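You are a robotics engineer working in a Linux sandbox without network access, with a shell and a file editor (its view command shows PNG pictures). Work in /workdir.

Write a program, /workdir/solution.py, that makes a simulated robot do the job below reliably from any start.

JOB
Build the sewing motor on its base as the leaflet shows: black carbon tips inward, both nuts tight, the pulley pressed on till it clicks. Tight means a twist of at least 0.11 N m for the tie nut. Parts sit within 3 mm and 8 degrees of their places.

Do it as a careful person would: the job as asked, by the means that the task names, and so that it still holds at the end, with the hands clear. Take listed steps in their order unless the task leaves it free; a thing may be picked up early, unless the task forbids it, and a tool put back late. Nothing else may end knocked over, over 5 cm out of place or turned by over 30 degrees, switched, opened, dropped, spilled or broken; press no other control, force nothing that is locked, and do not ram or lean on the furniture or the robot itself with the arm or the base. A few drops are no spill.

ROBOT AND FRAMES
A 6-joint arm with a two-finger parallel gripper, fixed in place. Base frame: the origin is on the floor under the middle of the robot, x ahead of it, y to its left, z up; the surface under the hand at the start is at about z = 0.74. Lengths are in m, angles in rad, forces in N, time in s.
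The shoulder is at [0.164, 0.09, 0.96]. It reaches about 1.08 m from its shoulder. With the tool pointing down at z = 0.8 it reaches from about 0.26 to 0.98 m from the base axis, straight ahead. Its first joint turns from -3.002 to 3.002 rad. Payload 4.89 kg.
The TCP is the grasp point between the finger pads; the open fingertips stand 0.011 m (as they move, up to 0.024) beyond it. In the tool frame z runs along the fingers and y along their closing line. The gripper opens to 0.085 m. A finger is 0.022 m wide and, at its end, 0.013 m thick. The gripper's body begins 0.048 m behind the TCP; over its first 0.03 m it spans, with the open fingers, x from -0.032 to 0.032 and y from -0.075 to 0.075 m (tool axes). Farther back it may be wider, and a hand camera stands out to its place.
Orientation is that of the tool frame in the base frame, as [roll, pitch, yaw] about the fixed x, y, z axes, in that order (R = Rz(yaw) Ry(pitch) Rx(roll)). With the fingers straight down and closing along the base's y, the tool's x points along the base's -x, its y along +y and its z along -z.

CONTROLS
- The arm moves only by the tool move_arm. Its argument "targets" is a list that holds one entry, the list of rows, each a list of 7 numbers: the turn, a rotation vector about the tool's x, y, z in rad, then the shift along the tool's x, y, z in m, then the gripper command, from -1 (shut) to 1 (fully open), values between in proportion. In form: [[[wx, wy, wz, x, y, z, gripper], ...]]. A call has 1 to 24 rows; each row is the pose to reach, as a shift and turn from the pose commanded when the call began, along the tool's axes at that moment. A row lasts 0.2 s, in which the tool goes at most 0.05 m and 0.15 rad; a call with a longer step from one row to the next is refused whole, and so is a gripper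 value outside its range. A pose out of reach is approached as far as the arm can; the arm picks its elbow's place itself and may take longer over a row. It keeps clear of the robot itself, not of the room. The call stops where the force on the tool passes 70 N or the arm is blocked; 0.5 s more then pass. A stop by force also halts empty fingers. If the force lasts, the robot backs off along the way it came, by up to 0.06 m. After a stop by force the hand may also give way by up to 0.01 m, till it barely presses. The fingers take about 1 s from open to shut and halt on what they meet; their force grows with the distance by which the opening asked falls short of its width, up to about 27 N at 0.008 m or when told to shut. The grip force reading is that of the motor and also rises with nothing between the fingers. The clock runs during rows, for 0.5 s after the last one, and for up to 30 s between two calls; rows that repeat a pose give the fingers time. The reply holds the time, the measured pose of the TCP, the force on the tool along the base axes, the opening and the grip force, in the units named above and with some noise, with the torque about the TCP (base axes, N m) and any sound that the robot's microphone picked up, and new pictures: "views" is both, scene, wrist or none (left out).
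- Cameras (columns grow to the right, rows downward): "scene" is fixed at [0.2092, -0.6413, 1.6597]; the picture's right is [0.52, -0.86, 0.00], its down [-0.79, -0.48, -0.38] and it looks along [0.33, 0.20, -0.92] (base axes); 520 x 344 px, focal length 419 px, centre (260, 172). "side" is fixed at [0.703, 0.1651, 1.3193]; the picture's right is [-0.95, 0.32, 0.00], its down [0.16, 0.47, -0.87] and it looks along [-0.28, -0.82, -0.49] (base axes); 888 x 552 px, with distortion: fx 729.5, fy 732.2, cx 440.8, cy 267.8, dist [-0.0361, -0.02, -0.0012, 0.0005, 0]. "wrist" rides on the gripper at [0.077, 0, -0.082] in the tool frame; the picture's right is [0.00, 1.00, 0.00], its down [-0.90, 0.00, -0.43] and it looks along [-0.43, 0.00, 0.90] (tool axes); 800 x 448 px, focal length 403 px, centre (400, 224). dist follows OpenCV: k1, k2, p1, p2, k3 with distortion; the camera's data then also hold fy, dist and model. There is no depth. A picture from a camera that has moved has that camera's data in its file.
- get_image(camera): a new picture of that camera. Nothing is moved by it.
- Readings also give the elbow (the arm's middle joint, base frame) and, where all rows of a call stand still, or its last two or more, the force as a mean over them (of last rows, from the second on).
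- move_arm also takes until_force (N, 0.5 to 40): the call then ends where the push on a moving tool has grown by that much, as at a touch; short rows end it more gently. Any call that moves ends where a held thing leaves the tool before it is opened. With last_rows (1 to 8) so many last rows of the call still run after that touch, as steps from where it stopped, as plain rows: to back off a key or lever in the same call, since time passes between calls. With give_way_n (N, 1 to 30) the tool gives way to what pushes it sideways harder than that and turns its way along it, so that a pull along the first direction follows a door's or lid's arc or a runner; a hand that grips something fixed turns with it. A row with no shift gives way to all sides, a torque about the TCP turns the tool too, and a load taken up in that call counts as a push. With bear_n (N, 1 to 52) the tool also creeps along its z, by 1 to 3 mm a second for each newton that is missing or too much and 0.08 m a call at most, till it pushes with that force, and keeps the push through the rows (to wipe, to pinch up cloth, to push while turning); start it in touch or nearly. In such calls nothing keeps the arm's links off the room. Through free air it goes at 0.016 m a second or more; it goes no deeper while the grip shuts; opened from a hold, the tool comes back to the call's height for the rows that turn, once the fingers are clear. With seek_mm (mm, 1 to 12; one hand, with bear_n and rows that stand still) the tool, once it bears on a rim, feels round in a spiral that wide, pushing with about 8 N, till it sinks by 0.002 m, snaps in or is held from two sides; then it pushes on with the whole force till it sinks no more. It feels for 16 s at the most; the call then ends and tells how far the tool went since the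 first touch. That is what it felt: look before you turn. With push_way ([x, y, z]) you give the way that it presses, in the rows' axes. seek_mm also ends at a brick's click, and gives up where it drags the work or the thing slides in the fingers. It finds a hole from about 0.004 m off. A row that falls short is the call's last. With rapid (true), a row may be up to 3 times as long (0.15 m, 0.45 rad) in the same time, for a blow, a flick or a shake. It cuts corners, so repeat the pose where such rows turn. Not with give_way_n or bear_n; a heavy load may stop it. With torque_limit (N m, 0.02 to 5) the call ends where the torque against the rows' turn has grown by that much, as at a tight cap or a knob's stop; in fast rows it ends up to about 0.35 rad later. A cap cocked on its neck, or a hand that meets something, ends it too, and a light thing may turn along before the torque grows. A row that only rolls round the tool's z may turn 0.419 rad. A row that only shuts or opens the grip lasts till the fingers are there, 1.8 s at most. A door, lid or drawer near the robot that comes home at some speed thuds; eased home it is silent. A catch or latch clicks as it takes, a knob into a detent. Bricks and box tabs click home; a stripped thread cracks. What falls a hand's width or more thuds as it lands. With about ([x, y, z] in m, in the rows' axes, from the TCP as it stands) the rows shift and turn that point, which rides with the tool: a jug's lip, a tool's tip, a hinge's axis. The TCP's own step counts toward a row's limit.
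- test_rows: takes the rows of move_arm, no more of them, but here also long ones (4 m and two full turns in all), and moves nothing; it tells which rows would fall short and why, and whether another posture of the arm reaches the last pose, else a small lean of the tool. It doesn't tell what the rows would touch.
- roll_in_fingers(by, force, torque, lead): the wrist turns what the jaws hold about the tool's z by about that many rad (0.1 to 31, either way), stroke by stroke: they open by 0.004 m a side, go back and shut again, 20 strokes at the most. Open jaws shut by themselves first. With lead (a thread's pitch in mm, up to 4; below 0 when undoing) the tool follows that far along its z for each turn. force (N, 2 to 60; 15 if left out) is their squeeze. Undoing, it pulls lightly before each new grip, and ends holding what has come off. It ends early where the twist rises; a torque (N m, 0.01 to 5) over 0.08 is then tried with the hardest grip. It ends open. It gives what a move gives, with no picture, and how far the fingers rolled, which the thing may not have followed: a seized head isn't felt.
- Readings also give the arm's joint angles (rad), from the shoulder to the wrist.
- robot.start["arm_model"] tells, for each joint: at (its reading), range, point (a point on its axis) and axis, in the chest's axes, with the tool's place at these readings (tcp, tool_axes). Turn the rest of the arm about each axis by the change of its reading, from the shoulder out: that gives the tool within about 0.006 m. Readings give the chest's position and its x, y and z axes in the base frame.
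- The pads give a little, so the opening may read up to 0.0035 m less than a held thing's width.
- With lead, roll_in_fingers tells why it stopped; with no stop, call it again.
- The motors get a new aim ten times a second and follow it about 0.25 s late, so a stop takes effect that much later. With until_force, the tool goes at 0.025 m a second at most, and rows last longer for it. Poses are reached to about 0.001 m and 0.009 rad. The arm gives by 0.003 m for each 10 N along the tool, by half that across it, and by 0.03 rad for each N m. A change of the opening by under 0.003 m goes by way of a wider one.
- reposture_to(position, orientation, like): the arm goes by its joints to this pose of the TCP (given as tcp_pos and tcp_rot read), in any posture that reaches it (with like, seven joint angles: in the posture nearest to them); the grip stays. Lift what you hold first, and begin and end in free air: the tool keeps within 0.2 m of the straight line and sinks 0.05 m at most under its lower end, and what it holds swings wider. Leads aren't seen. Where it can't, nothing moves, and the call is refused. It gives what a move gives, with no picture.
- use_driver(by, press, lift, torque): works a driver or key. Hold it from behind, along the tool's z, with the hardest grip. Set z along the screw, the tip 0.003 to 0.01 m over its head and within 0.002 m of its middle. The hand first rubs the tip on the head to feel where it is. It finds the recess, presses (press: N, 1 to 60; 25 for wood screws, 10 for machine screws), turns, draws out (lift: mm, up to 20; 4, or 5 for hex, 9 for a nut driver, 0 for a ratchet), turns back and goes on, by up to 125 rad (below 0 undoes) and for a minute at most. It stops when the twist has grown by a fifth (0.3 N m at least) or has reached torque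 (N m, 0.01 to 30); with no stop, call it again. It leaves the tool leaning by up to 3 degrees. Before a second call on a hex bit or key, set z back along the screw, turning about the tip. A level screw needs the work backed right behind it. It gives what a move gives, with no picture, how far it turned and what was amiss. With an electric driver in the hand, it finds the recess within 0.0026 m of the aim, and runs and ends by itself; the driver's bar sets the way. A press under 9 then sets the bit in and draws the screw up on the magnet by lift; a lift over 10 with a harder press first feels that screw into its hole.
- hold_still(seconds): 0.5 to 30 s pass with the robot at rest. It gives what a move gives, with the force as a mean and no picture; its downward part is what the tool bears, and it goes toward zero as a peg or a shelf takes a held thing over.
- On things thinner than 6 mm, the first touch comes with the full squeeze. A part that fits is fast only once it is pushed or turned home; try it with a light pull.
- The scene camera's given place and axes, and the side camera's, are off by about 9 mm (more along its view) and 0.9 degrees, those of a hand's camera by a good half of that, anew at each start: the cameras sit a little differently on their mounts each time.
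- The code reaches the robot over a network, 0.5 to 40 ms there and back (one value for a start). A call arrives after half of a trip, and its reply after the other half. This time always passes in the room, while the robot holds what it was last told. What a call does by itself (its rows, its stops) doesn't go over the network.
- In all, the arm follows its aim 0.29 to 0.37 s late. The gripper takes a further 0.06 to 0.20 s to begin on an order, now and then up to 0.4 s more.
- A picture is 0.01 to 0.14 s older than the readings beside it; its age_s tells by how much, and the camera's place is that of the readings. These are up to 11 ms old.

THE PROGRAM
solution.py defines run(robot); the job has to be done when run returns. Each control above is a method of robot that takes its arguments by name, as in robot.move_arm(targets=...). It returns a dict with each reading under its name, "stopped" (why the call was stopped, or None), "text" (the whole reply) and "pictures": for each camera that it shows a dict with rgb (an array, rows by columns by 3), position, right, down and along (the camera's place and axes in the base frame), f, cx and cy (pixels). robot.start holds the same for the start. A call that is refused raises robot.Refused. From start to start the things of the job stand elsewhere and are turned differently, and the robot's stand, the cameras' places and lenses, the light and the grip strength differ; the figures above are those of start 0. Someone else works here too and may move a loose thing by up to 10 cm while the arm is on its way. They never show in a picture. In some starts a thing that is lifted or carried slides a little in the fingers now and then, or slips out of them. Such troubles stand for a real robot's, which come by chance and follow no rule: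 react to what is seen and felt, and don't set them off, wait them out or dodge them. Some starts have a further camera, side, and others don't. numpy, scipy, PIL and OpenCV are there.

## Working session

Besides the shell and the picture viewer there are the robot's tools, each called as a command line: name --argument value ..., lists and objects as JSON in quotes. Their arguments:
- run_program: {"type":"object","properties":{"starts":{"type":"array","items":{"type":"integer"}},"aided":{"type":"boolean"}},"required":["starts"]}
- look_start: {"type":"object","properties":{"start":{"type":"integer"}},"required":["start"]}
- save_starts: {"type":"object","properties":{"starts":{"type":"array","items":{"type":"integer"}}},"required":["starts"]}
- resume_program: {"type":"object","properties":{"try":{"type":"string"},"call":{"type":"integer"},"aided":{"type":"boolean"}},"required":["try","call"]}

Start 0 reads:
time: 0.0
tcp_pos: [0.4745, -0.2738, 0.9967]
tcp_rot: [3.141, 0.0, -3.142]
wrist_force: [1.1, 0.6, -0.4]
moment: [0.0, 0.01, 0.01]
grip_width: 0.0853
finger_force: 0.1
joint angles: [-0.857, 0.035, 0.0, 1.918, 1.953, 1.571, -0.857]
elbow: [0.0756, -0.0083, 1.3862]
chest position: [0.0001, -0.0001, 0.9599]
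chest axes: [[1.0, 0.0, 0.0], [0.0, 1.0, 0.0], [0.0, 0.0, 1.0]]
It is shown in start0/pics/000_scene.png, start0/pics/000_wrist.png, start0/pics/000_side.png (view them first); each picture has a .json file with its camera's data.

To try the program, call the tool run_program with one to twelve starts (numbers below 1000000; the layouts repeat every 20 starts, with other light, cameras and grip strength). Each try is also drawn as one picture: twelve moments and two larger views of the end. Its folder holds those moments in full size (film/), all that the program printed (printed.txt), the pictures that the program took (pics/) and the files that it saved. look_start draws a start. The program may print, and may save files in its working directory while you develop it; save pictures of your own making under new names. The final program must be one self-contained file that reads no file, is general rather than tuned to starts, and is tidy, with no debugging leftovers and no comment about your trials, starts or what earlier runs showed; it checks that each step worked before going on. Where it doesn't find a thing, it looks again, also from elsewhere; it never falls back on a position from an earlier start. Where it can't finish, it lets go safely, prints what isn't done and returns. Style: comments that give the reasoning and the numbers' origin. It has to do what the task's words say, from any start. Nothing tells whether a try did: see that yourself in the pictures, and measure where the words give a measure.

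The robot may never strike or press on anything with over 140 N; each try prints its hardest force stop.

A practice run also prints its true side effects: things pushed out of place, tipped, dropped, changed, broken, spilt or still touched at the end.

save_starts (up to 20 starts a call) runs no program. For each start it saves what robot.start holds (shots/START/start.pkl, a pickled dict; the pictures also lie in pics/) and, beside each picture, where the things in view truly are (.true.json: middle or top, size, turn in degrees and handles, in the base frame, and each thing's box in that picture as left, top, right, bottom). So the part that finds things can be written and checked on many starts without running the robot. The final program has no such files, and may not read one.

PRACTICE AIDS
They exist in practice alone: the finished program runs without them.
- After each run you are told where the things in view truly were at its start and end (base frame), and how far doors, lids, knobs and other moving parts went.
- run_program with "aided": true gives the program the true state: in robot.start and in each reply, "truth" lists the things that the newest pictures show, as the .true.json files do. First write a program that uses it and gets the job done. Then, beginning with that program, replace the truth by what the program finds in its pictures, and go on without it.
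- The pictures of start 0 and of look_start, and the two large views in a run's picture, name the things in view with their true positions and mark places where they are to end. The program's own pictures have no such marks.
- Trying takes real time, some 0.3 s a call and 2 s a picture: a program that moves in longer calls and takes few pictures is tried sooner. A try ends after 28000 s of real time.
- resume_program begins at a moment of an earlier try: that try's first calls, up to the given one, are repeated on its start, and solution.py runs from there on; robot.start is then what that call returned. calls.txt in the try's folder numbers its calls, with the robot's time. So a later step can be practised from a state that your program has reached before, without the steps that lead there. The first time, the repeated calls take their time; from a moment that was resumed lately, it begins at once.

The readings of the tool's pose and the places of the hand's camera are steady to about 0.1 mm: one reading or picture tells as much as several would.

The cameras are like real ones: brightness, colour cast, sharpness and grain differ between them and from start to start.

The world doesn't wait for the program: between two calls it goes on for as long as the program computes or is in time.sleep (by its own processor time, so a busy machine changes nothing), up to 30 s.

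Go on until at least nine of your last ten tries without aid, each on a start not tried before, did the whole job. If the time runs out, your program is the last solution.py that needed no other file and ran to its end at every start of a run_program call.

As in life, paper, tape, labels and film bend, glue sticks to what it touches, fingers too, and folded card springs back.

```bash
cd /workdir; ls -laR . | head -50; cat start0/pics/*.json; nproc; free -g
```

```text
.:
total 16
drwxr-xr-x  4 agent agent 4096 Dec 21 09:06 .
drwxr-xr-x 22 root  root  4096 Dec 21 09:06 ..
drwxr-xr-x  2 agent agent 4096 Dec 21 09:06 pics
drwxr-xr-x  3 agent agent 4096 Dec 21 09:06 start0

./pics:
total 8
drwxr-xr-x 2 agent agent 4096 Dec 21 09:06 .
drwxr-xr-x 4 agent agent 4096 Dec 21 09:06 ..

./start0:
total 12
drwxr-xr-x 3 agent agent 4096 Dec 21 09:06 .
drwxr-xr-x 4 agent agent 4096 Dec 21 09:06 ..
drwxr-xr-x 2 agent agent 4096 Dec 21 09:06 pics

./start0/pics:
total 1376
drwxr-xr-x 2 agent agent   4096 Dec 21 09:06 .
drwxr-xr-x 3 agent agent   4096 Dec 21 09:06 ..
-rw-r--r-- 1 agent agent    199 Jan  1  1970 000_scene.json
-rw-r--r-- 1 agent agent 291727 Jan  1  1970 000_scene.png
-rw-r--r-- 1 agent agent    275 Jan  1  1970 000_side.json
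-rw-r--r-- 1 agent agent 641376 Jan  1  1970 000_side.png
-rw-r--r-- 1 agent agent    196 Jan  1  1970 000_wrist.json
-rw-r--r-- 1 agent agent 448600 Jan  1  1970 000_wrist.png
{"position": [0.2092, -0.6413, 1.6597], "right": [0.5174, -0.8558, 0.0], "down": [-0.7911, -0.4783, -0.3813], "along": [0.3263, 0.1973, -0.9244], "f": 419.0, "cx": 260.0, "cy": 172.0, "age_s": 0.054}{"position": [0.703, 0.1651, 1.3193], "right": [-0.9462, 0.3235, 0.0], "down": [0.1599, 0.4676, -0.8693], "along": [-0.2813, -0.8226, -0.4942], "f": 729.5, "cx": 440.8, "cy": 267.8, "fy": 732.2, "dist": [-0.0361, -0.02, -0.0012, 0.0005, 0], "model": "radial", "age_s": 0.088}{"position": [0.3972, -0.274, 1.0775], "right": [0.0001, 1.0, -0.0006], "down": [0.9026, 0.0001, 0.4305], "along": [0.4305, -0.0006, -0.9026], "f": 403.1, "cx": 400.0, "cy": 224.0, "age_s": 0.032}2
               total        used        free      shared  buff/cache   available
Mem:               3           0           3           0           0           3
Swap:              0           0           0
```

View /workdir/start0/pics/000_scene.png

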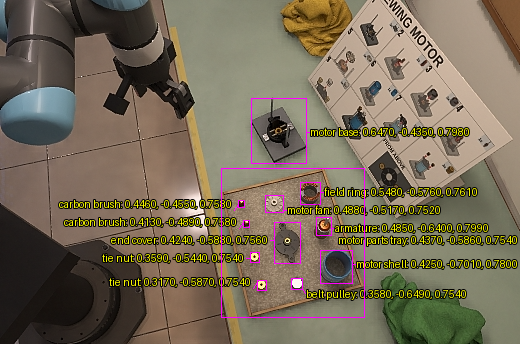

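View /workdir/start0/pics/000_wrist.png

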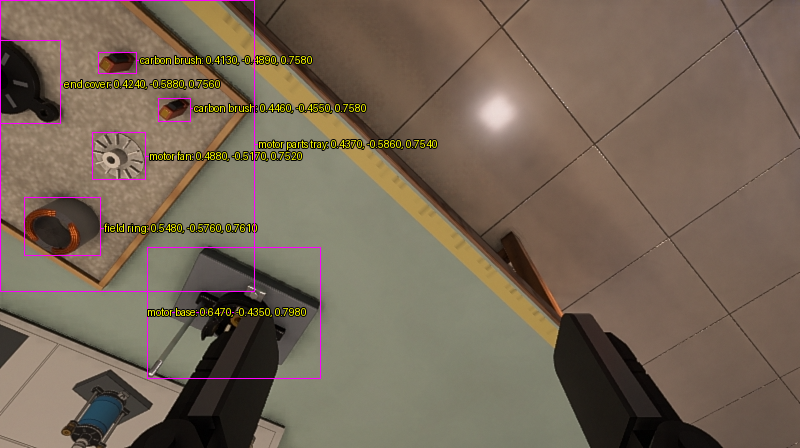

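View /workdir/start0/pics/000_side.png

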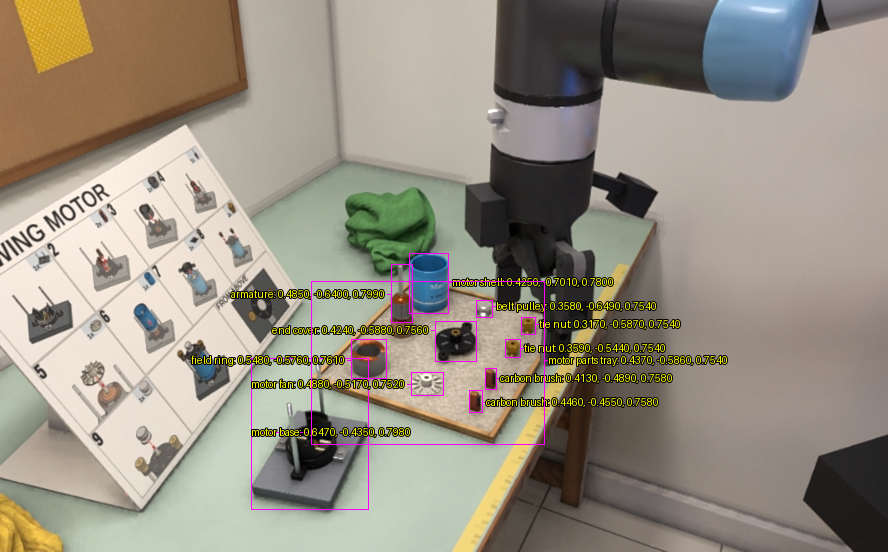

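save_starts --starts '[0,1,2,3,4,5,6,7,8,9,10,11,12,13,14,15,16,17,18,19]'

```text
shots/0: start.pkl, pics/000_scene.true.json, pics/000_wrist.true.json, pics/000_side.true.json
shots/1: start.pkl, pics/000_scene.true.json, pics/000_wrist.true.json, pics/000_side.true.json
shots/2: start.pkl, pics/000_scene.true.json, pics/000_wrist.true.json, pics/000_side.true.json
shots/3: start.pkl, pics/000_scene.true.json, pics/000_wrist.true.json, pics/000_side.true.json
shots/4: start.pkl, pics/000_scene.true.json, pics/000_wrist.true.json, pics/000_side.true.json
shots/5: start.pkl, pics/000_scene.true.json, pics/000_wrist.true.json, pics/000_side.true.json
shots/6: start.pkl, pics/000_scene.true.json, pics/000_wrist.true.json, pics/000_side.true.json
shots/7: start.pkl, pics/000_scene.true.json, pics/000_wrist.true.json, pics/000_side.true.json
shots/8: start.pkl, pics/000_scene.true.json, pics/000_wrist.true.json, pics/000_side.true.json
shots/9: start.pkl, pics/000_scene.true.json, pics/000_wrist.true.json, pics/000_side.true.json
shots/10: start.pkl, pics/000_scene.true.json, pics/000_wrist.true.json, pics/000_side.true.json
shots/11: start.pkl, pics/000_scene.true.json, pics/000_wrist.true.json, pics/000_side.true.json
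shots/12: start.pkl, pics/000_scene.true.json, pics/000_wrist.true.json, pics/000_side.true.json
shots/13: start.pkl, pics/000_scene.true.json, pics/000_wrist.true.json, pics/000_side.true.json
shots/14: start.pkl, pics/000_scene.true.json, pics/000_wrist.true.json, pics/000_side.true.json
shots/15: start.pkl, pics/000_scene.true.json, pics/000_wrist.true.json, pics/000_side.true.json
shots/16: start.pkl, pics/000_scene.true.json, pics/000_wrist.true.json, pics/000_side.true.json
shots/17: start.pkl, pics/000_scene.true.json, pics/000_wrist.true.json, pics/000_side.true.json
shots/18: start.pkl, pics/000_scene.true.json, pics/000_wrist.true.json, pics/000_side.true.json
shots/19: start.pkl, pics/000_scene.true.json, pics/000_wrist.true.json, pics/000_side.true.json
```

```bash
cd /workdir; ls shots/0 shots/0/pics; cat shots/0/pics/000_scene.true.json; echo; python3 -c "
import pickle,numpy as np
d=pickle.load(open('shots/0/start.pkl','rb'))
for k,v in d.items():
    if k=='pictures':
        for c,p in v.items(): print(c,{a:(b.shape if a=='rgb' else b) for a,b in p.items()})
    else: print(k,v)
"; python3 --version; pip list 2>/dev/null
```

```text
shots/0:
pics
start.pkl

shots/0/pics:
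000_scene.json
000_scene.png
000_scene.true.json
000_side.json
000_side.png
000_side.true.json
000_wrist.json
000_wrist.png
000_wrist.true.json
{"time_s": 0.0, "things": [{"name": "motor base", "centre": [0.647, -0.435, 0.798], "size": [0.124, 0.088, 0.116], "yaw": -122.0, "tilt": 0, "foot_top_z": [0.74, 0.856], "box": [251, 98, 306, 163]}, {"name": "carbon brush", "centre": [0.446, -0.455, 0.758], "size": [0.008, 0.013, 0.025], "yaw": -135.0, "tilt": 0, "foot_top_z": [0.746, 0.771], "box": [238, 200, 244, 207]}, {"name": "carbon brush", "centre": [0.413, -0.489, 0.758], "size": [0.008, 0.013, 0.025], "yaw": -135.0, "tilt": 0, "foot_top_z": [0.746, 0.771], "box": [243, 220, 249, 227]}, {"name": "field ring", "centre": [0.548, -0.576, 0.761], "size": [0.044, 0.044, 0.03], "yaw": 45.0, "tilt": 0, "foot_top_z": [0.746, 0.775], "box": [300, 182, 320, 204]}, {"name": "armature", "centre": [0.485, -0.64, 0.799], "size": [0.029, 0.029, 0.107], "yaw": 45.0, "tilt": 0, "foot_top_z": [0.746, 0.853], "box": [316, 217, 331, 235]}, {"name": "motor fan", "centre": [0.488, -0.517, 0.752], "size": [0.04, 0.04, 0.013], "yaw": 45.0, "tilt": 0, "foot_top_z": [0.746, 0.759], "box": [265, 195, 283, 212]}, {"name": "motor shell", "centre": [0.425, -0.701, 0.78], "size": [0.056, 0.056, 0.068], "yaw": -135.0, "tilt": 0, "foot_top_z": [0.746, 0.814], "box": [320, 250, 352, 283]}, {"name": "end cover", "centre": [0.424, -0.588, 0.756], "size": [0.091, 0.056, 0.021], "yaw": 45.0, "tilt": 0, "foot_top_z": [0.746, 0.767], "box": [274, 222, 300, 263]}, {"name": "tie nut", "centre": [0.359, -0.544, 0.754], "size": [0.018, 0.018, 0.017], "yaw": 45.0, "tilt": 0, "foot_top_z": [0.746, 0.763], "box": [250, 252, 259, 262]}, {"name": "tie nut", "centre": [0.317, -0.587, 0.754], "size": [0.018, 0.018, 0.017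], "yaw": 45.0, "tilt": 0, "foot_top_z": [0.746, 0.763], "box": [257, 280, 266, 290]}, {"name": "belt pulley", "centre": [0.358, -0.649, 0.754], "size": [0.022, 0.022, 0.016], "yaw": 45.0, "tilt": 0, "foot_top_z": [0.746, 0.762], "box": [291, 278, 302, 289]}, {"name": "motor parts tray", "centre": [0.437, -0.586, 0.754], "size": [0.28, 0.25, 0.028], "yaw": -135.0, "tilt": 0, "foot_top_z": [0.74, 0.768], "box": [221, 168, 364, 317]}]}
stopped None
text time: 0.0
tcp_pos: [0.4745, -0.2738, 0.9967]
tcp_rot: [3.141, 0.0, -3.142]
wrist_force: [1.1, 0.6, -0.4]
moment: [0.0, 0.01, 0.01]
grip_width: 0.0853
finger_force: 0.1
joint angles: [-0.857, 0.035, 0.0, 1.918, 1.953, 1.571, -0.857]
elbow: [0.0756, -0.0083, 1.3862]
chest position: [0.0001, -0.0001, 0.9599]
chest axes: [[1.0, 0.0, 0.0], [0.0, 1.0, 0.0], [0.0, 0.0, 1.0]]
time 0.0
tcp_pos [0.4745, -0.2738, 0.9967]
tcp_rot [3.141, 0.0, -3.142]
wrist_force [1.1, 0.6, -0.4]
moment [0.0, 0.01, 0.01]
grip_width 0.0853
finger_force 0.1
joint angles [-0.857, 0.035, 0.0, 1.918, 1.953, 1.571, -0.857]
elbow [0.0756, -0.0083, 1.3862]
chest position [0.0001, -0.0001, 0.9599]
chest axes [[1.0, 0.0, 0.0], [0.0, 1.0, 0.0], [0.0, 0.0, 1.0]]
scene {'position': array([ 0.2092, -0.6413,  1.6597]), 'right': array([ 0.5174, -0.8558,  0.    ]), 'down': array([-0.7911, -0.4783, -0.3813]), 'along': array([ 0.3263,  0.1973, -0.9244]), 'f': 419.0, 'cx': 260.0, 'cy': 172.0, 'age_s': 0.054, 'rgb': (344, 520, 3)}
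wrist {'position': array([ 0.3972, -0.274 ,  1.0775]), 'right': array([ 1.e-04,  1.e+00, -6.e-04]), 'down': array([9.026e-01, 1.000e-04, 4.305e-01]), 'along': array([ 4.305e-01, -6.000e-04, -9.026e-01]), 'f': 403.1, 'cx': 400.0, 'cy': 224.0, 'age_s': 0.032, 'rgb': (448, 800, 3)}
side {'position': array([0.703 , 0.1651, 1.3193]), 'right': array([-0.9462,  0.3235,  0.    ]), 'down': array([ 0.1599,  0.4676, -0.8693]), 'along': array([-0.2813, -0.8226, -0.4942]), 'f': 729.5, 'cx': 440.8, 'cy': 267.8, 'fy': 732.2, 'dist': array([-0.0361, -0.02  , -0.0012,  0.0005,  0.    ]), 'model': 'radial', 'age_s': 0.088, 'rgb': (552, 888, 3)}
arm_model {'at': [-0.85713, 0.03438, 0.0, 1.91812, 1.9525, 1.5708, -0.85713], 'range': [[-2.96706, 2.96706], [-1.65806, 1.95477], [0.0, 0.0], [0.03491, 2.86234], [-1.15192, 4.76475], [-2.96706, 2.96706], [-3.05433, 3.05433]], 'point': [[0.06, 0.0, 0.0], [0.1643, 0.0903, 0.0], [0.1643, 0.0903, 0.0], [0.0749, -0.0065, 0.4247], [0.313, -0.2815, 0.2787], [0.409, -0.1983, 0.2787], [0.4745, -0.2739, 0.1787]], 'axis': [[0.0, 0.0, 1.0], [0.7559, 0.6547, 0.0], [0.0, 0.0, 0.0], [0.7559, 0.6547, 0.0], [-0.7559, -0.6547, 0.0], [-0.6547, 0.7559, 0.0], [0.0, 0.0, -1.0]], 'slides': [False, False, False, False, False, False, False], 'tcp': [0.4745, -0.2739, 0.0367], 'tool_axes': [[-1.0, 0.0, 0.0], [0.0, 1.0, 0.0], [0.0, 0.0, -1.0]]}
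Python 3.13.15
```

```bash
cd /workdir; python3 -c "
import json,pickle,numpy as np
for s in range(20):
    d=pickle.load(open(f'shots/{s}/start.pkl','rb'))
    print('==',s,d['tcp_pos'],d['tcp_rot'],list(d['pictures']),[p['rgb'].shape for p in d['pictures'].values()],[round(p['f']) for p in d['pictures'].values()], d['pictures']['scene']['position'],d['arm_model']['point'][1], d['chest position'])
    t=json.load(open(f'shots/{s}/pics/000_scene.true.json'))
    for x in t['things']:
        if s<4 or x['name'] in('motor base','motor parts tray'): print('  ',x['name'],x['centre'],x['size'],x['yaw'],x['foot_top_z'])
"; python3 -c "import cv2,scipy,numpy,PIL;print(cv2.__version__,scipy.__version__,numpy.__version__,PIL.__version__)"; python3 -c "import matplotlib"; python3 -c "import torch"; which gcc g++ cc
```

```text
== 0 [0.4745, -0.2738, 0.9967] [3.141, 0.0, -3.142] ['scene', 'wrist', 'side'] [(344, 520, 3), (448, 800, 3), (552, 888, 3)] [419, 403, 730] [ 0.2092 -0.6413  1.6597] [0.1643, 0.0903, 0.0] [0.0001, -0.0001, 0.9599]
   motor base [0.647, -0.435, 0.798] [0.124, 0.088, 0.116] -122.0 [0.74, 0.856]
   carbon brush [0.446, -0.455, 0.758] [0.008, 0.013, 0.025] -135.0 [0.746, 0.771]
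   carbon brush [0.413, -0.489, 0.758] [0.008, 0.013, 0.025] -135.0 [0.746, 0.771]
   field ring [0.548, -0.576, 0.761] [0.044, 0.044, 0.03] 45.0 [0.746, 0.775]
   armature [0.485, -0.64, 0.799] [0.029, 0.029, 0.107] 45.0 [0.746, 0.853]
   motor fan [0.488, -0.517, 0.752] [0.04, 0.04, 0.013] 45.0 [0.746, 0.759]
   motor shell [0.425, -0.701, 0.78] [0.056, 0.056, 0.068] -135.0 [0.746, 0.814]
   end cover [0.424, -0.588, 0.756] [0.091, 0.056, 0.021] 45.0 [0.746, 0.767]
   tie nut [0.359, -0.544, 0.754] [0.018, 0.018, 0.017] 45.0 [0.746, 0.763]
   tie nut [0.317, -0.587, 0.754] [0.018, 0.018, 0.017] 45.0 [0.746, 0.763]
   belt pulley [0.358, -0.649, 0.754] [0.022, 0.022, 0.016] 45.0 [0.746, 0.762]
   motor parts tray [0.437, -0.586, 0.754] [0.28, 0.25, 0.028] -135.0 [0.74, 0.768]
== 1 [0.3536, -0.4243, 1.078] [3.141, 0.0, -3.141] ['scene', 'wrist', 'side'] [(344, 520, 3), (448, 800, 3), (552, 888, 3)] [448, 403, 730] [ 0.281  -0.4809  1.6785] [0.19, 0.0464, 0.0] [0.0001, -0.0001, 0.9599]
   motor base [0.625, -0.426, 0.798] [0.124, 0.088, 0.116] -155.0 [0.74, 0.856]
   carbon brush [0.45, -0.463, 0.758] [0.008, 0.013, 0.025] -134.0 [0.746, 0.771]
   carbon brush [0.417, -0.498, 0.758] [0.008, 0.013, 0.025] -134.0 [0.746, 0.771]
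   field ring [0.553, -0.583, 0.761] [0.044, 0.044, 0.03] 46.0 [0.746, 0.775]
   armature [0.491, -0.648, 0.799] [0.029, 0.029, 0.107] 46.0 [0.746, 0.853]
   motor fan [0.493, -0.525, 0.752] [0.04, 0.04, 0.013] 46.0 [0.746, 0.759]
   motor shell [0.432, -0.709, 0.78] [0.056, 0.056, 0.068] -134.0 [0.746, 0.814]
   end cover [0.43, -0.596, 0.756] [0.091, 0.056, 0.021] 46.0 [0.746, 0.767]
   tie nut [0.364, -0.553, 0.754] [0.018, 0.018, 0.017] 46.0 [0.746, 0.763]
   tie nut [0.322, -0.597, 0.754] [0.018, 0.018, 0.017] 46.0 [0.746, 0.763]
   belt pulley [0.364, -0.658, 0.754] [0.022, 0.022, 0.016] 46.0 [0.746, 0.762]
   motor parts tray [0.442, -0.594, 0.754] [0.28, 0.25, 0.028] -134.0 [0.74, 0.768]
== 2 [0.264, -0.407, 0.9934] [3.142, 0.0, 3.142] ['scene', 'wrist', 'side'] [(344, 520, 3), (448, 800, 3), (552, 888, 3)] [444, 403, 730] [ 0.2094 -0.4796  1.6669] [0.1961, 0.0228, 0.0] [-0.0002, 0.0, 0.9599]
   motor base [0.586, -0.401, 0.798] [0.124, 0.088, 0.116] -133.0 [0.74, 0.856]
   carbon brush [0.445, -0.46, 0.758] [0.008, 0.013, 0.025] -135.0 [0.746, 0.771]
   carbon brush [0.412, -0.494, 0.758] [0.008, 0.013, 0.025] -135.0 [0.746, 0.771]
   field ring [0.546, -0.581, 0.761] [0.044, 0.044, 0.03] 45.0 [0.746, 0.775]
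   armature [0.482, -0.645, 0.799] [0.029, 0.029, 0.107] 45.0 [0.746, 0.853]
   motor fan [0.486, -0.522, 0.752] [0.04, 0.04, 0.013] 45.0 [0.746, 0.759]
   motor shell [0.422, -0.705, 0.78] [0.056, 0.056, 0.068] -135.0 [0.746, 0.814]
   end cover [0.422, -0.592, 0.756] [0.091, 0.056, 0.021] 45.0 [0.746, 0.767]
   tie nut [0.357, -0.548, 0.754] [0.018, 0.018, 0.017] 45.0 [0.746, 0.763]
   tie nut [0.315, -0.59, 0.754] [0.018, 0.018, 0.017] 45.0 [0.746, 0.763]
   belt pulley [0.356, -0.653, 0.754] [0.022, 0.022, 0.016] 45.0 [0.746, 0.762]
   motor parts tray [0.435, -0.59, 0.754] [0.28, 0.25, 0.028] -135.0 [0.74, 0.768]
== 3 [0.1168, -0.5425, 1.0203] [3.141, 0.0, -3.141] ['scene', 'wrist', 'side'] [(344, 520, 3), (448, 800, 3), (552, 888, 3)] [427, 403, 730] [ 0.1043 -0.4455  1.7006] [0.1966, -0.0198, 0.0] [-0.0, -0.0, 0.9598]
   motor base [0.605, -0.425, 0.798] [0.124, 0.088, 0.116] -127.0 [0.74, 0.856]
   carbon brush [0.446, -0.459, 0.758] [0.008, 0.013, 0.025] -141.0 [0.746, 0.771]
   carbon brush [0.409, -0.489, 0.758] [0.008, 0.013, 0.025] -141.0 [0.746, 0.771]
   field ring [0.532, -0.591, 0.761] [0.044, 0.044, 0.03] 39.0 [0.746, 0.775]
   armature [0.462, -0.647, 0.799] [0.029, 0.029, 0.107] 39.0 [0.746, 0.853]
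   motor fan [0.48, -0.526, 0.752] [0.04, 0.04, 0.013] 39.0 [0.746, 0.759]
   motor shell [0.396, -0.701, 0.78] [0.056, 0.056, 0.068] -141.0 [0.746, 0.814]
   end cover [0.408, -0.588, 0.756] [0.091, 0.056, 0.021] 39.0 [0.746, 0.767]
   tie nut [0.348, -0.537, 0.754] [0.018, 0.018, 0.017] 39.0 [0.746, 0.763]
   tie nut [0.302, -0.575, 0.754] [0.018, 0.018, 0.017] 39.0 [0.746, 0.763]
   belt pulley [0.335, -0.641, 0.754] [0.022, 0.022, 0.016] 39.0 [0.746, 0.762]
   motor parts tray [0.421, -0.588, 0.754] [0.28, 0.25, 0.028] -141.0 [0.74, 0.768]
== 4 [0.5557, -0.0736, 1.0717] [-3.142, 0.0, 3.141] ['scene', 'wrist', 'side'] [(344, 520, 3), (448, 800, 3), (552, 888, 3)] [465, 403, 691] [ 0.3937 -0.2168  1.7112] [0.1161, 0.1261, 0.0] [0.0, -0.0001, 0.96]
   motor base [0.589, -0.428, 0.798] [0.124, 0.088, 0.116] -132.0 [0.74, 0.856]
== 5 [-0.0259, -0.5599, 1.0714] [3.142, 0.0, 3.142] ['scene', 'wrist', 'side'] [(344, 520, 3), (448, 800, 3), (552, 888, 3)] [392, 403, 730] [ 0.227  -0.388   1.7923] [0.1876, -0.0526, 0.0] [-0.0001, 0.0002, 0.96]
   motor base [0.593, -0.369, 0.798] [0.124, 0.088, 0.116] -152.0 [0.74, 0.856]
== 6 [0.2164, -0.5556, 1.0375] [3.142, 0.0, 3.141] ['scene', 'wrist', 'side'] [(344, 520, 3), (448, 800, 3), (552, 888, 3)] [431, 403, 730] [ 0.2943 -0.2585  1.6456] [0.1979, 0.0055, 0.0] [0.0001, -0.0001, 0.96]
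   motor base [0.605, -0.384, 0.798] [0.124, 0.088, 0.116] -154.0 [0.74, 0.856]
   motor parts tray [0.437, -0.594, 0.754] [0.28, 0.25, 0.028] -135.0 [0.74, 0.768]
== 7 [0.172, -0.5332, 1.0524] [-3.142, 0.0, 3.141] ['scene', 'wrist', 'side'] [(344, 520, 3), (448, 800, 3), (552, 888, 3)] [391, 403, 730] [ 0.2759 -0.5102  1.6864] [0.1979, -0.0057, 0.0] [-0.0, 0.0, 0.96]
   motor base [0.598, -0.381, 0.798] [0.124, 0.088, 0.116] -130.0 [0.74, 0.856]
   motor parts tray [0.435, -0.59, 0.754] [0.28, 0.25, 0.028] -135.0 [0.74, 0.768]
== 8 [0.3308, -0.5183, 0.9926] [-3.141, 0.0, -3.141] ['scene', 'wrist', 'side'] [(344, 520, 3), (448, 800, 3), (552, 888, 3)] [448, 403, 730] [ 0.5666 -0.4509  1.7434] [0.1937, 0.0342, 0.0] [-0.0001, -0.0002, 0.96]
   motor base [0.578, -0.381, 0.798] [0.124, 0.088, 0.116] -170.0 [0.74, 0.856]
   motor parts tray [0.435, -0.59, 0.754] [0.28, 0.25, 0.028] -135.0 [0.74, 0.768]
== 9 [0.4218, -0.2197, 1.0865] [-3.14, -0.003, 3.14] ['scene', 'wrist', 'side'] [(344, 520, 3), (448, 800, 3), (552, 888, 3)] [414, 403, 716] [ 0.4663 -0.3648  1.6908] [0.1651, 0.0895, 0.0] [0.0, 0.0002, 0.9601]
   motor base [0.617, -0.416, 0.798] [0.124, 0.088, 0.116] -151.0 [0.74, 0.856]
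== 10 [0.5512, -0.1775, 1.0013] [3.141, 0.0, 3.141] ['scene', 'wrist', 'side'] [(344, 520, 3), (448, 800, 3), (552, 888, 3)] [473, 403, 719] [ 0.5504 -0.1901  1.6895] [0.1386, 0.1134, 0.0] [-0.0001, 0.0001, 0.9599]
   motor base [0.621, -0.44, 0.798] [0.124, 0.088, 0.116] -148.0 [0.74, 0.856]
== 11 [0.3466, -0.3742, 0.9852] [-3.141, 0.0, -3.14] ['scene', 'wrist', 'side'] [(344, 520, 3), (448, 800, 3), (552, 888, 3)] [452, 403, 730] [ 0.2507 -0.4137  1.7228] [0.1889, 0.0493, 0.0] [-0.0, 0.0001, 0.96]
   motor base [0.611, -0.425, 0.798] [0.124, 0.088, 0.116] -165.0 [0.74, 0.856]
   motor parts tray [0.435, -0.591, 0.754] [0.28, 0.25, 0.028] -135.0 [0.74, 0.768]
== 12 [-0.0103, -0.5224, 1.0342] [3.141, 0.0, 3.141] ['scene', 'wrist', 'side'] [(344, 520, 3), (448, 800, 3), (552, 888, 3)] [408, 403, 730] [ 0.2767 -0.3929  1.7585] [0.1876, -0.0526, 0.0] [0.0001, 0.0, 0.9601]
   motor base [0.583, -0.396, 0.798] [0.124, 0.088, 0.116] -155.0 [0.74, 0.856]
== 13 [0.4354, -0.0737, 1.0723] [3.141, 0.0, -3.142] ['scene', 'wrist', 'side'] [(344, 520, 3), (448, 800, 3), (552, 888, 3)] [473, 403, 730] [ 0.4219 -0.2142  1.7268] [0.1324, 0.1175, 0.0] [-0.0001, -0.0, 0.9601]
   motor base [0.624, -0.428, 0.798] [0.124, 0.088, 0.116] -129.0 [0.74, 0.856]
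== 14 [0.6177, -0.1354, 1.0162] [-3.141, 0.0, 3.141] ['scene', 'wrist', 'side'] [(344, 520, 3), (448, 800, 3), (552, 888, 3)] [460, 403, 712] [ 0.4135 -0.2012  1.6967] [0.1229, 0.1228, 0.0] [0.0, 0.0, 0.9598]
   motor base [0.586, -0.397, 0.798] [0.124, 0.088, 0.116] -146.0 [0.74, 0.856]
== 15 [0.1362, -0.452, 1.0533] [3.141, 0.0, -3.141] ['scene', 'wrist', 'side'] [(344, 520, 3), (448, 800, 3), (552, 888, 3)] [430, 403, 730] [ 0.3351 -0.3012  1.6672] [0.1968, -0.0179, 0.0] [0.0001, -0.0, 0.96]
   motor base [0.602, -0.421, 0.798] [0.124, 0.088, 0.116] -149.0 [0.74, 0.856]
== 16 [0.3451, -0.4129, 1.0014] [-3.142, 0.0, -3.142] ['scene', 'wrist', 'side'] [(344, 520, 3), (448, 800, 3), (552, 888, 3)] [390, 403, 730] [ 0.1702 -0.5442  1.6435] [0.1904, 0.0452, 0.0] [0.0001, -0.0001, 0.9601]
   motor base [0.607, -0.411, 0.798] [0.124, 0.088, 0.116] -122.0 [0.74, 0.856]
   motor parts tray [0.435, -0.59, 0.754] [0.28, 0.25, 0.028] -135.0 [0.74, 0.768]
== 17 [0.1102, -0.482, 1.0891] [3.141, 0.0, 3.142] ['scene', 'wrist', 'side'] [(344, 520, 3), (448, 800, 3), (552, 888, 3)] [400, 403, 730] [ 0.4015 -0.461   1.7529] [0.1958, -0.0243, 0.0] [-0.0, 0.0, 0.9601]
   motor base [0.628, -0.412, 0.798] [0.124, 0.088, 0.116] -105.0 [0.74, 0.856]
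== 18 [0.4073, -0.1482, 1.0931] [3.141, 0.0, 3.141] ['scene', 'wrist', 'side'] [(344, 520, 3), (448, 800, 3), (552, 888, 3)] [467, 403, 730] [ 0.4145 -0.1579  1.6693] [0.1556, 0.0995, 0.0] [-0.0, 0.0001, 0.96]
   motor base [0.61, -0.434, 0.798] [0.124, 0.088, 0.116] -147.0 [0.74, 0.856]
== 19 [0.4906, -0.0786, 1.0004] [-3.142, 0.0, 3.141] ['scene', 'wrist', 'side'] [(344, 520, 3), (448, 800, 3), (552, 888, 3)] [378, 403, 730] [ 0.2544 -0.5332  1.7027] [0.1252, 0.1216, 0.0] [-0.0001, -0.0001, 0.96]
   motor base [0.611, -0.396, 0.798] [0.124, 0.088, 0.116] -132.0 [0.74, 0.856]
4.12.0 1.16.1 2.3.5 12.3.0Traceback (most recent call last):
  File "<string>", line 1, in <module>
    import matplotlib
ModuleNotFoundError: No module named 'matplotlib'
Traceback (most recent call last):
  File "<string>", line 1, in <module>
    import torch
ModuleNotFoundError: No module named 'torch'
which: no gcc in (/usr/local/sbin:/usr/local/bin:/usr/sbin:/usr/bin:/sbin:/bin)
which: no g++ in (/usr/local/sbin:/usr/local/bin:/usr/sbin:/usr/bin:/sbin:/bin)
which: no cc in (/usr/local/sbin:/usr/local/bin:/usr/sbin:/usr/bin:/sbin:/bin)
```

```bash
cd /workdir; mkdir -p v; python3 -c "
import cv2,numpy as np
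ims=[cv2.imread(f'shots/{s}/pics/000_scene.png') for s in range(20)]
ims=[cv2.resize(i,(520,344)) for i in ims]
for k in range(2):
    a=ims[k*10:k*10+10]+[np.zeros_like(ims[0])]*2
    cv2.imwrite(f'v/scenes{k}.png',np.vstack([np.hstack(a[r*3:r*3+3]) for r in range(4)]))
"
```

```text
(no output)
```

View /workdir/v/scenes0.png

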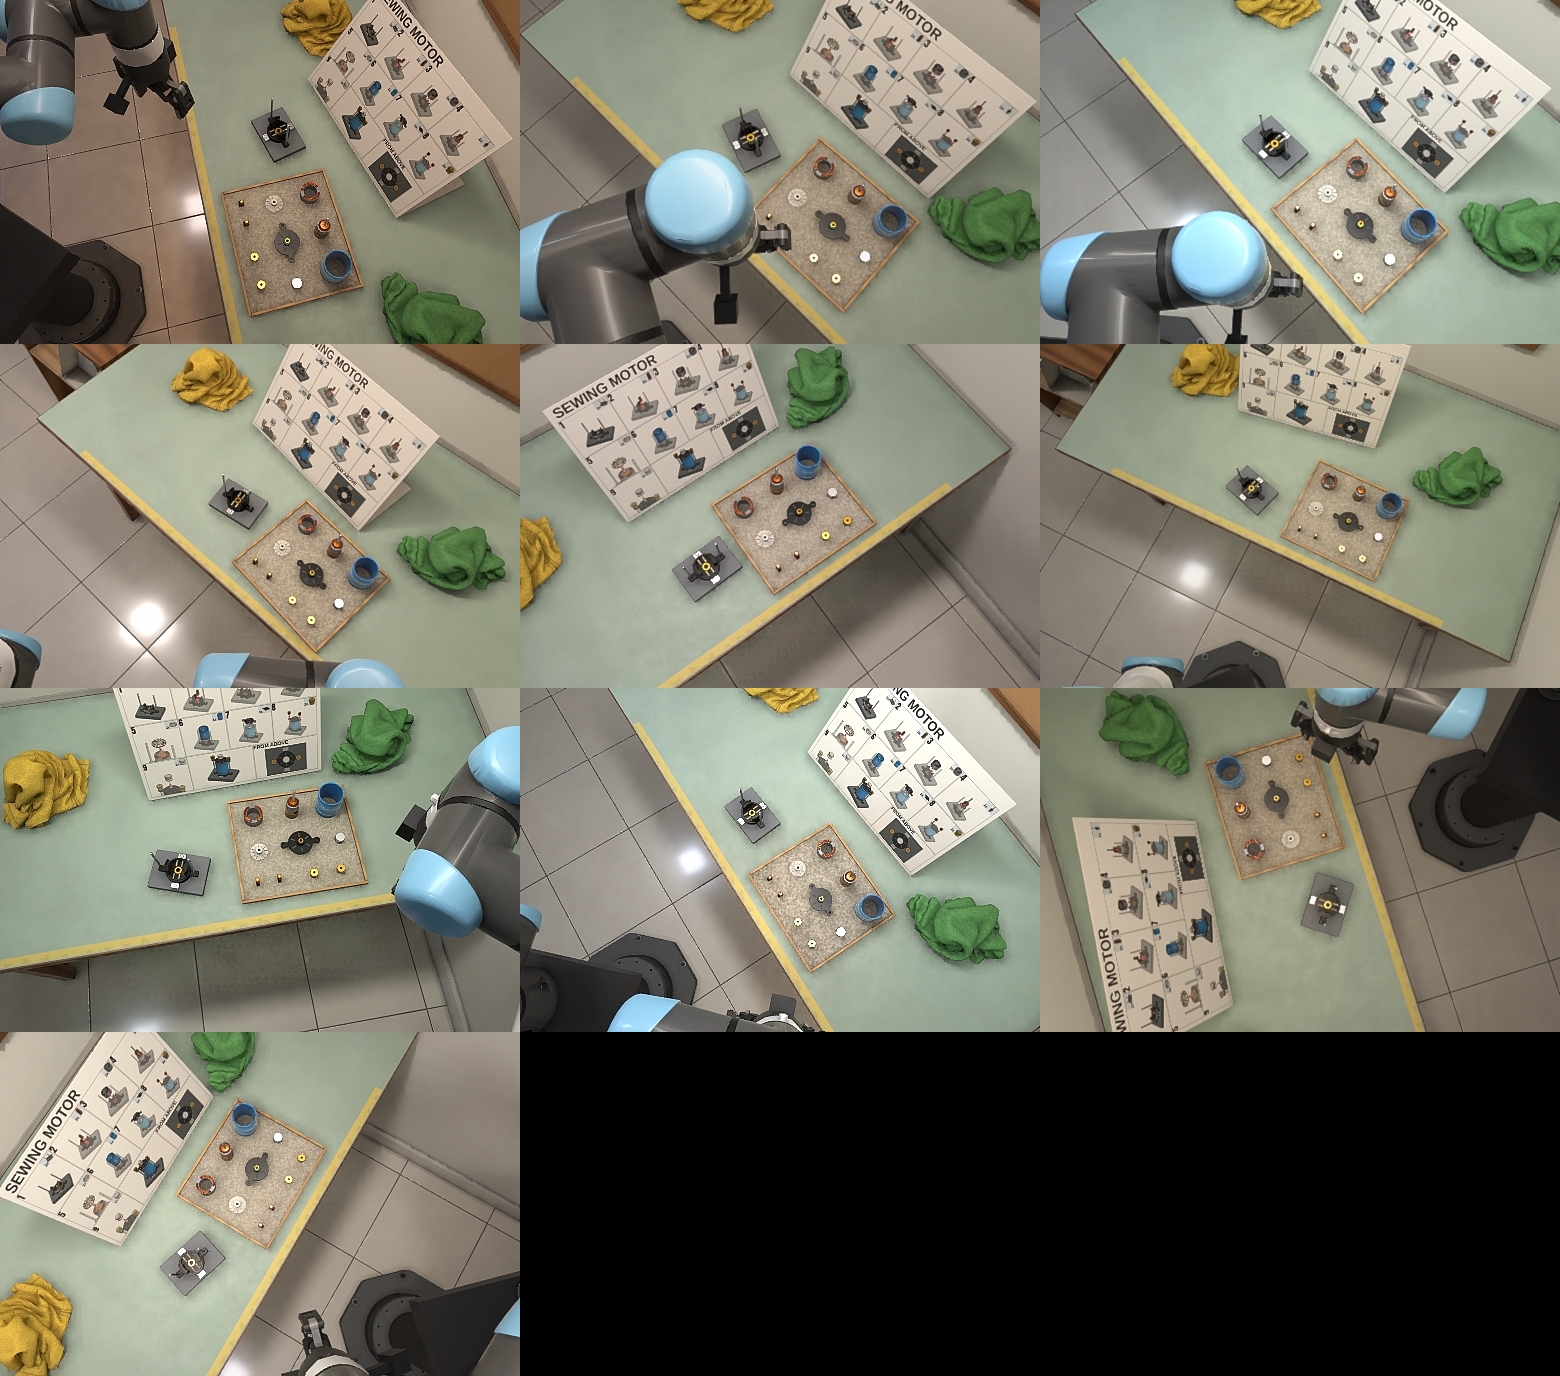

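View /workdir/v/scenes1.png

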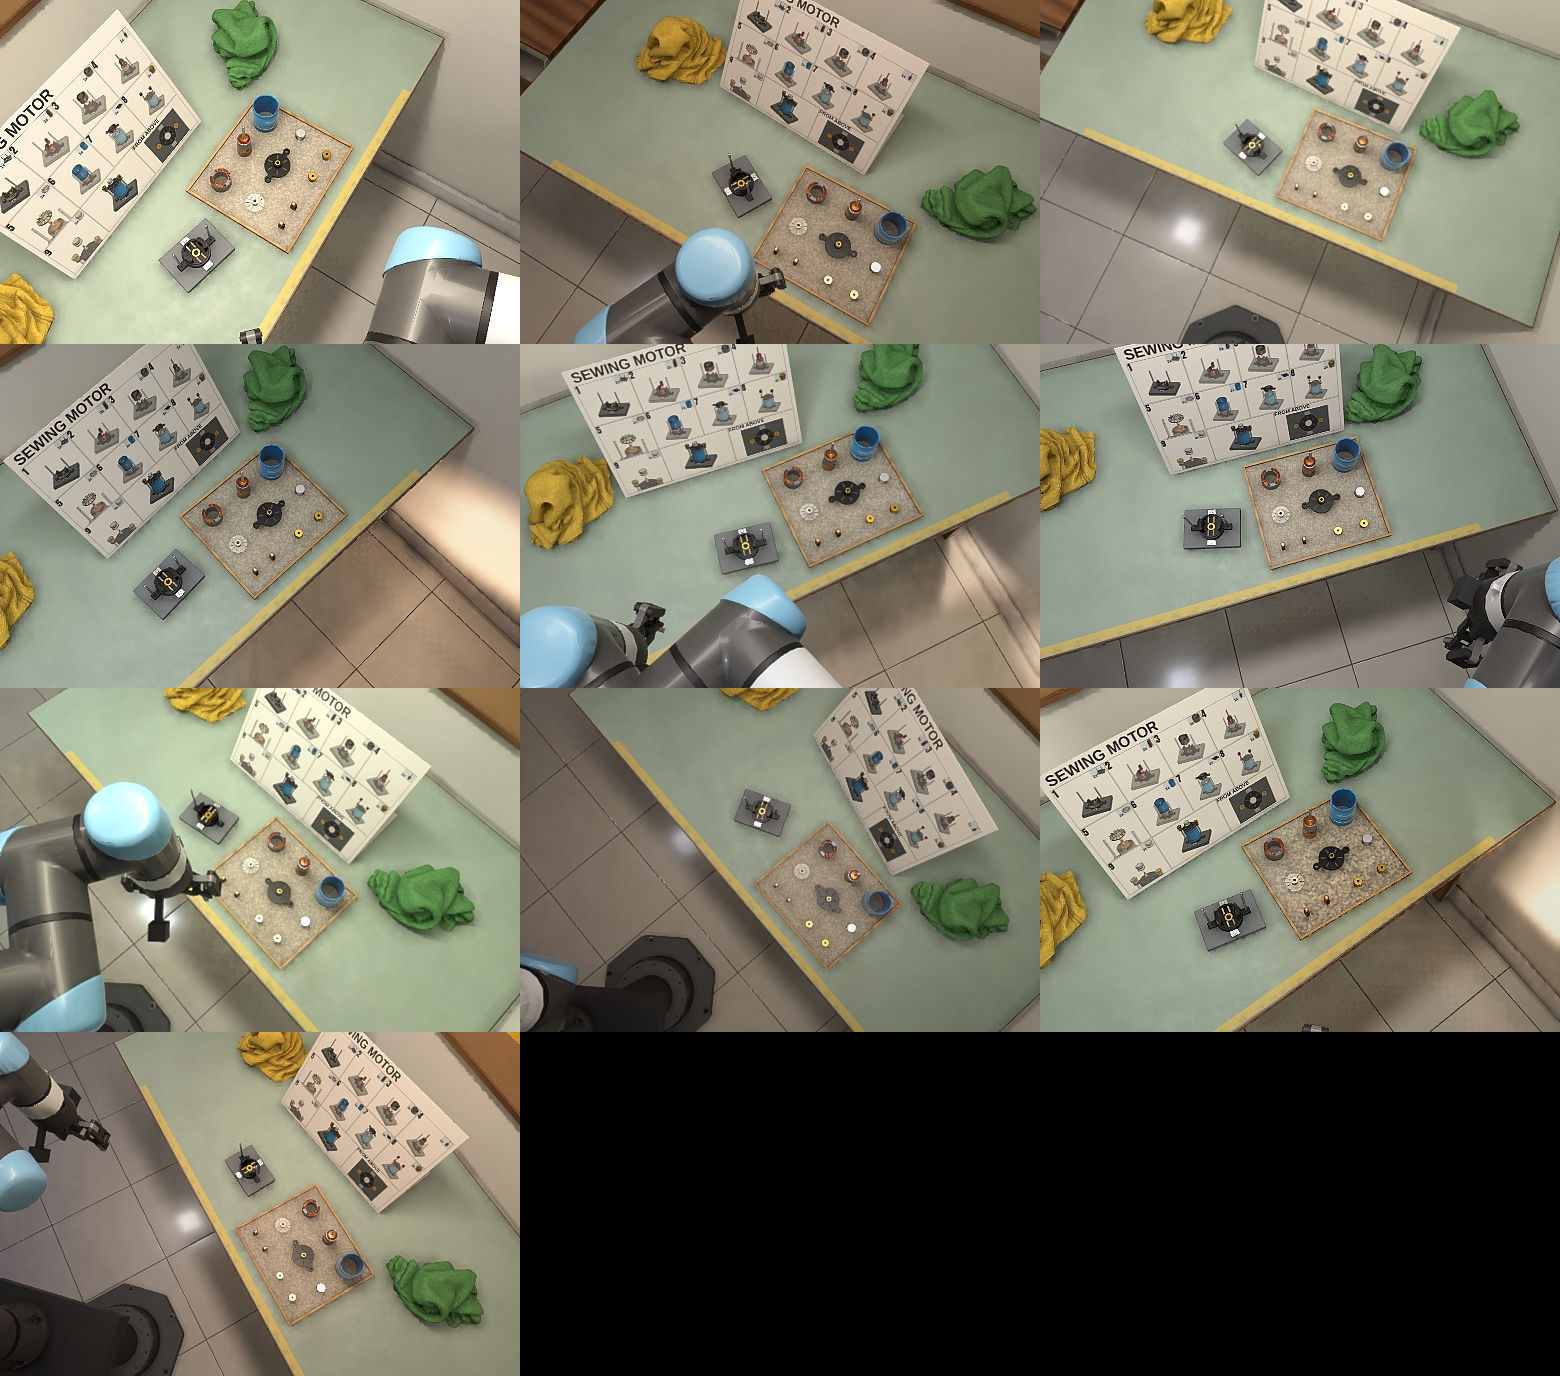

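```bash
cd /workdir; mkdir -p dev; cat > dev/lib0.py <<'EOF'
import numpy as np, cv2, pickle
from scipy.spatial.transform import Rotation as Rot
def Rdown(heading, tilt=0.0):
    # tool pointing down; -x_tool along heading; tilt>0 swings the fingers toward the heading
    R = Rot.from_euler('z', heading).as_matrix() @ np.array([[-1,0,0],[0,1,0],[0,0,-1.]])
    return R @ Rot.from_euler('y', -tilt).as_matrix()
class Arm:
    def __init__(s, robot):
        s.r = robot; s.last = robot.start; s.sync(); s.g = 1.0; s.n=0
    def sync(s):
        s.p = np.array(s.last['tcp_pos'],float); s.R = Rot.from_euler('xyz', s.last['tcp_rot']).as_matrix()
    def go(s, p=None, R=None, g=None, step=0.045, rstep=0.14, hold=0, views='none', **kw):
        p = s.p if p is None else np.array(p,float); R = s.R if R is None else R
        if g is not None: s.g = g
        rv = Rot.from_matrix(s.R.T @ R).as_rotvec()
        n = max(1,int(np.ceil(max(np.linalg.norm(p-s.p)/step, np.linalg.norm(rv)/rstep))))
        poses = [(s.p+(p-s.p)*k/n, s.R@Rot.from_rotvec(rv*k/n).as_matrix()) for k in range(1,n+1)]
        poses += [poses[-1]]*hold
        while poses:
            ch, poses = poses[:24], poses[24:]
            rows = [list(map(float,[*Rot.from_matrix(s.R.T@Q).as_rotvec(), *(s.R.T@(q-s.p)), s.g])) for q,Q in ch]
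            s.last = s.r.move_arm(targets=[rows], views=views if not poses else 'none', **kw)
            s.p, s.R = ch[-1]
            if s.last['stopped']:
                print('STOP', s.last['stopped']); s.sync(); break
        return s.last
    def snap(s, name, cam='wrist'):
        r = s.r.get_image(camera=cam)
        d = dict(r['pictures'][cam]); 
        d['reading']={k:v for k,v in s.last.items() if k!='pictures'}
        d['truth']=r.get('truth')
        pickle.dump(d, open(name+'.pkl','wb'))
        cv2.imwrite(name+'.png', d['rgb'][:,:,::-1])
        return d
    def look(s, name, target, dist, heading, tilt):
        R = Rdown(heading, tilt)
        along = R@np.array([-0.43,0,0.903]); cam = np.array(target)-along*dist
        s.go(cam - R@np.array([0.077,0,-0.082]), R, hold=2)
        print(name, s.last['tcp_pos'], np.round(s.p,4), s.last['joint angles'])
        return s.snap(name)
EOF
cat > dev/e1.py <<'EOF'
def run(robot):
    a = Arm(robot)
    print(robot.start.keys()); print(robot.start['truth'])
    h = -np.pi/4
    a.go([0.5,-0.45,1.05], Rdown(h))
    print(a.last['text']); print({k:v for k,v in a.last.items() if k not in('text','pictures')})
    a.look('leaf0',[0.74,-0.66,0.87],0.40,h,0.35)
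    u=np.array([np.cos(h+np.pi/2),np.sin(h+np.pi/2),0]); f=np.array([np.cos(h),np.sin(h),0])
    c=np.array([0.74,-0.66,0.87])
    for i,du in enumerate([0.13,0.0,-0.13]):
        for j,dv in enumerate([0.04,-0.07]):
            a.look(f'leaf{i}{j}',c+u*du+(f*0.7+np.array([0,0,0.7]))*dv,0.23,h,0.35)
    a.go([0.5,-0.45,1.05], Rdown(h))
    a.look('tray',[0.437,-0.586,0.75],0.36,h,-0.3)
    a.look('base',[0.647,-0.435,0.77],0.24,h,-0.2)
EOF
cat dev/lib0.py dev/e1.py > solution.py
```

```text
(no output)
```

run_program --starts '[0]' --aided true

```text
start 0: the program ran to its end; ended at 22 s after 20 calls; force stops 0; side effects: none; picture: runs/002_start0/film.png
truly, at the start (base frame, m): motor base middle [0.647, -0.435, 0.798], turned -122.0 degrees; carbon brush middle [0.446, -0.455, 0.758], turned -135.0 degrees; carbon brush middle [0.413, -0.489, 0.758], turned -135.0 degrees; field ring middle [0.548, -0.576, 0.761], turned 45.0 degrees; armature middle [0.485, -0.64, 0.799], turned 45.0 degrees; motor fan middle [0.488, -0.517, 0.752], turned 45.0 degrees; motor shell middle [0.425, -0.701, 0.78], turned -135.0 degrees; end cover middle [0.424, -0.588, 0.756], turned 45.0 degrees; tie nut middle [0.359, -0.544, 0.754], turned 45.0 degrees; tie nut middle [0.317, -0.587, 0.754], turned 45.0 degrees; belt pulley middle [0.358, -0.649, 0.754], turned 45.0 degrees; motor parts tray middle [0.437, -0.586, 0.754], turned -135.0 degrees
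truly, at the end (base frame, m): motor base middle [0.647, -0.435, 0.798], turned -122.0 degrees; carbon brush middle [0.446, -0.455, 0.758], turned -135.0 degrees; carbon brush middle [0.413, -0.489, 0.758], turned -135.0 degrees; field ring middle [0.548, -0.576, 0.761], turned 45.0 degrees; armature middle [0.485, -0.64, 0.799], turned 45.0 degrees; motor fan middle [0.488, -0.517, 0.752], turned 45.0 degrees; motor shell middle [0.425, -0.701, 0.78], turned -135.0 degrees; end cover middle [0.424, -0.588, 0.756], turned 45.0 degrees; tie nut middle [0.359, -0.544, 0.754], turned 45.0 degrees; tie nut middle [0.317, -0.587, 0.754], turned 45.0 degrees; belt pulley middle [0.358, -0.649, 0.754], turned 45.0 degrees; leaflet middle [0.796, -0.646, 0.873], turned -123.0 degrees; motor parts tray middle [0.437, -0.586, 0.754], turned -135.0 degrees; yellow t-shirt middle [0.994, -0.359, 0.777]
: [0.413, -0.489, 0.758], 'size': [0.008, 0.013, 0.025], 'yaw': -135.0, 'tilt': 0, 'foot_top_z': [0.746, 0.771]}, {'name': 'field ring', 'centre': [0.548, -0.576, 0.761], 'size': [0.044, 0.044, 0.03], 'yaw': 45.0, 'tilt': 0, 'foot_top_z': [0.746, 0.775]}, {'name': 'armature', 'centre': [0.485, -0.64, 0.799], 'size': [0.029, 0.029, 0.107], 'yaw': 45.0, 'tilt': 0, 'foot_top_z': [0.746, 0.853]}, {'name': 'motor fan', 'centre': [0.488, -0.517, 0.752], 'size': [0.04, 0.04, 0.013], 'yaw': 45.0, 'tilt': 0, 'foot_top_z': [0.746, 0.759]}, {'name': 'motor shell', 'centre': [0.425, -0.701, 0.78], 'size': [0.056, 0.056, 0.068], 'yaw': -135.0, 'tilt': 0, 'foot_top_z': [0.746, 0.814]}, {'name': 'end cover', 'centre': [0.424, -0.588, 0.756], 'size': [0.091, 0.056, 0.021], 'yaw': 45.0, 'tilt': 0, 'foot_top_z': [0.746, 0.767]}, {'name': 'tie nut', 'centre': [0.359, -0.544, 0.754], 'size': [0.018,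 0.018, 0.017], 'yaw': 45.0, 'tilt': 0, 'foot_top_z': [0.746, 0.763]}, {'name': 'tie nut', 'centre': [0.317, -0.587, 0.754], 'size': [0.018, 0.018, 0.017], 'yaw': 45.0, 'tilt': 0, 'foot_top_z': [0.746, 0.763]}, {'name': 'belt pulley', 'centre': [0.358, -0.649, 0.754], 'size': [0.022, 0.022, 0.016], 'yaw': 45.0, 'tilt': 0, 'foot_top_z': [0.746, 0.762]}, {'name': 'motor parts tray', 'centre': [0.437, -0.586, 0.754], 'size': [0.28, 0.25, 0.028], 'yaw': -135.0, 'tilt': 0, 'foot_top_z': [0.74, 0.768]}, {'name': 'leaflet', 'centre': [0.796, -0.646, 0.873], 'size': [0.42, 0.193, 0.265], 'yaw': -123.0, 'tilt': 0, 'foot_top_z': [0.74, 1.005]}]}
leaf0 [0.6094, -0.5298, 1.0991] [ 0.6092 -0.5292  1.0997] [-0.963, 0.447, 0.0, 1.253, 2.046, 1.51, -0.166]
leaf00 [0.8073, -0.5424, 1.0077] [ 0.8067 -0.5429  1.0086] [-0.771, 0.946, 0.0, 0.644, 1.941, 1.576, 0.014]
leaf01 [0.7526, -0.4887, 0.931] [ 0.7523 -0.4884  0.9316] [-0.771, 0.766, 0.0, 1.176, 2.293, 1.576, 0.014]
leaf10 [0.7151, -0.6351, 1.0074] [ 0.7148 -0.6348  1.0086] [-0.93, 0.901, 0.0, 0.73, 1.977, 1.522, -0.134]
leaf11 [0.6602, -0.5804, 0.9316] [ 0.6603 -0.5803  0.9316] [-0.946, 0.731, 0.0, 1.236, 2.314, 1.517, -0.15]
leaf20 [0.6218, -0.7266, 1.0086] [ 0.6229 -0.7267  1.0086] [-1.086, 0.923, 0.0, 0.681, 1.941, 1.47, -0.283]
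leaf21 [0.569, -0.6716, 0.9321] [ 0.5684 -0.6723  0.9316] [-1.114, 0.749, 0.0, 1.199, 2.283, 1.459, -0.309]
tray [0.435, -0.5845, 1.0054] [ 0.4352 -0.5842  1.0052] [-1.155, 0.675, 0.0, 0.965, 1.36, 1.679, -0.358]
base [0.6476, -0.4356, 0.9076] [ 0.6478 -0.4358  0.9072] [-0.82, 0.756, 0.0, 1.086, 1.642, 1.578, -0.033]
```

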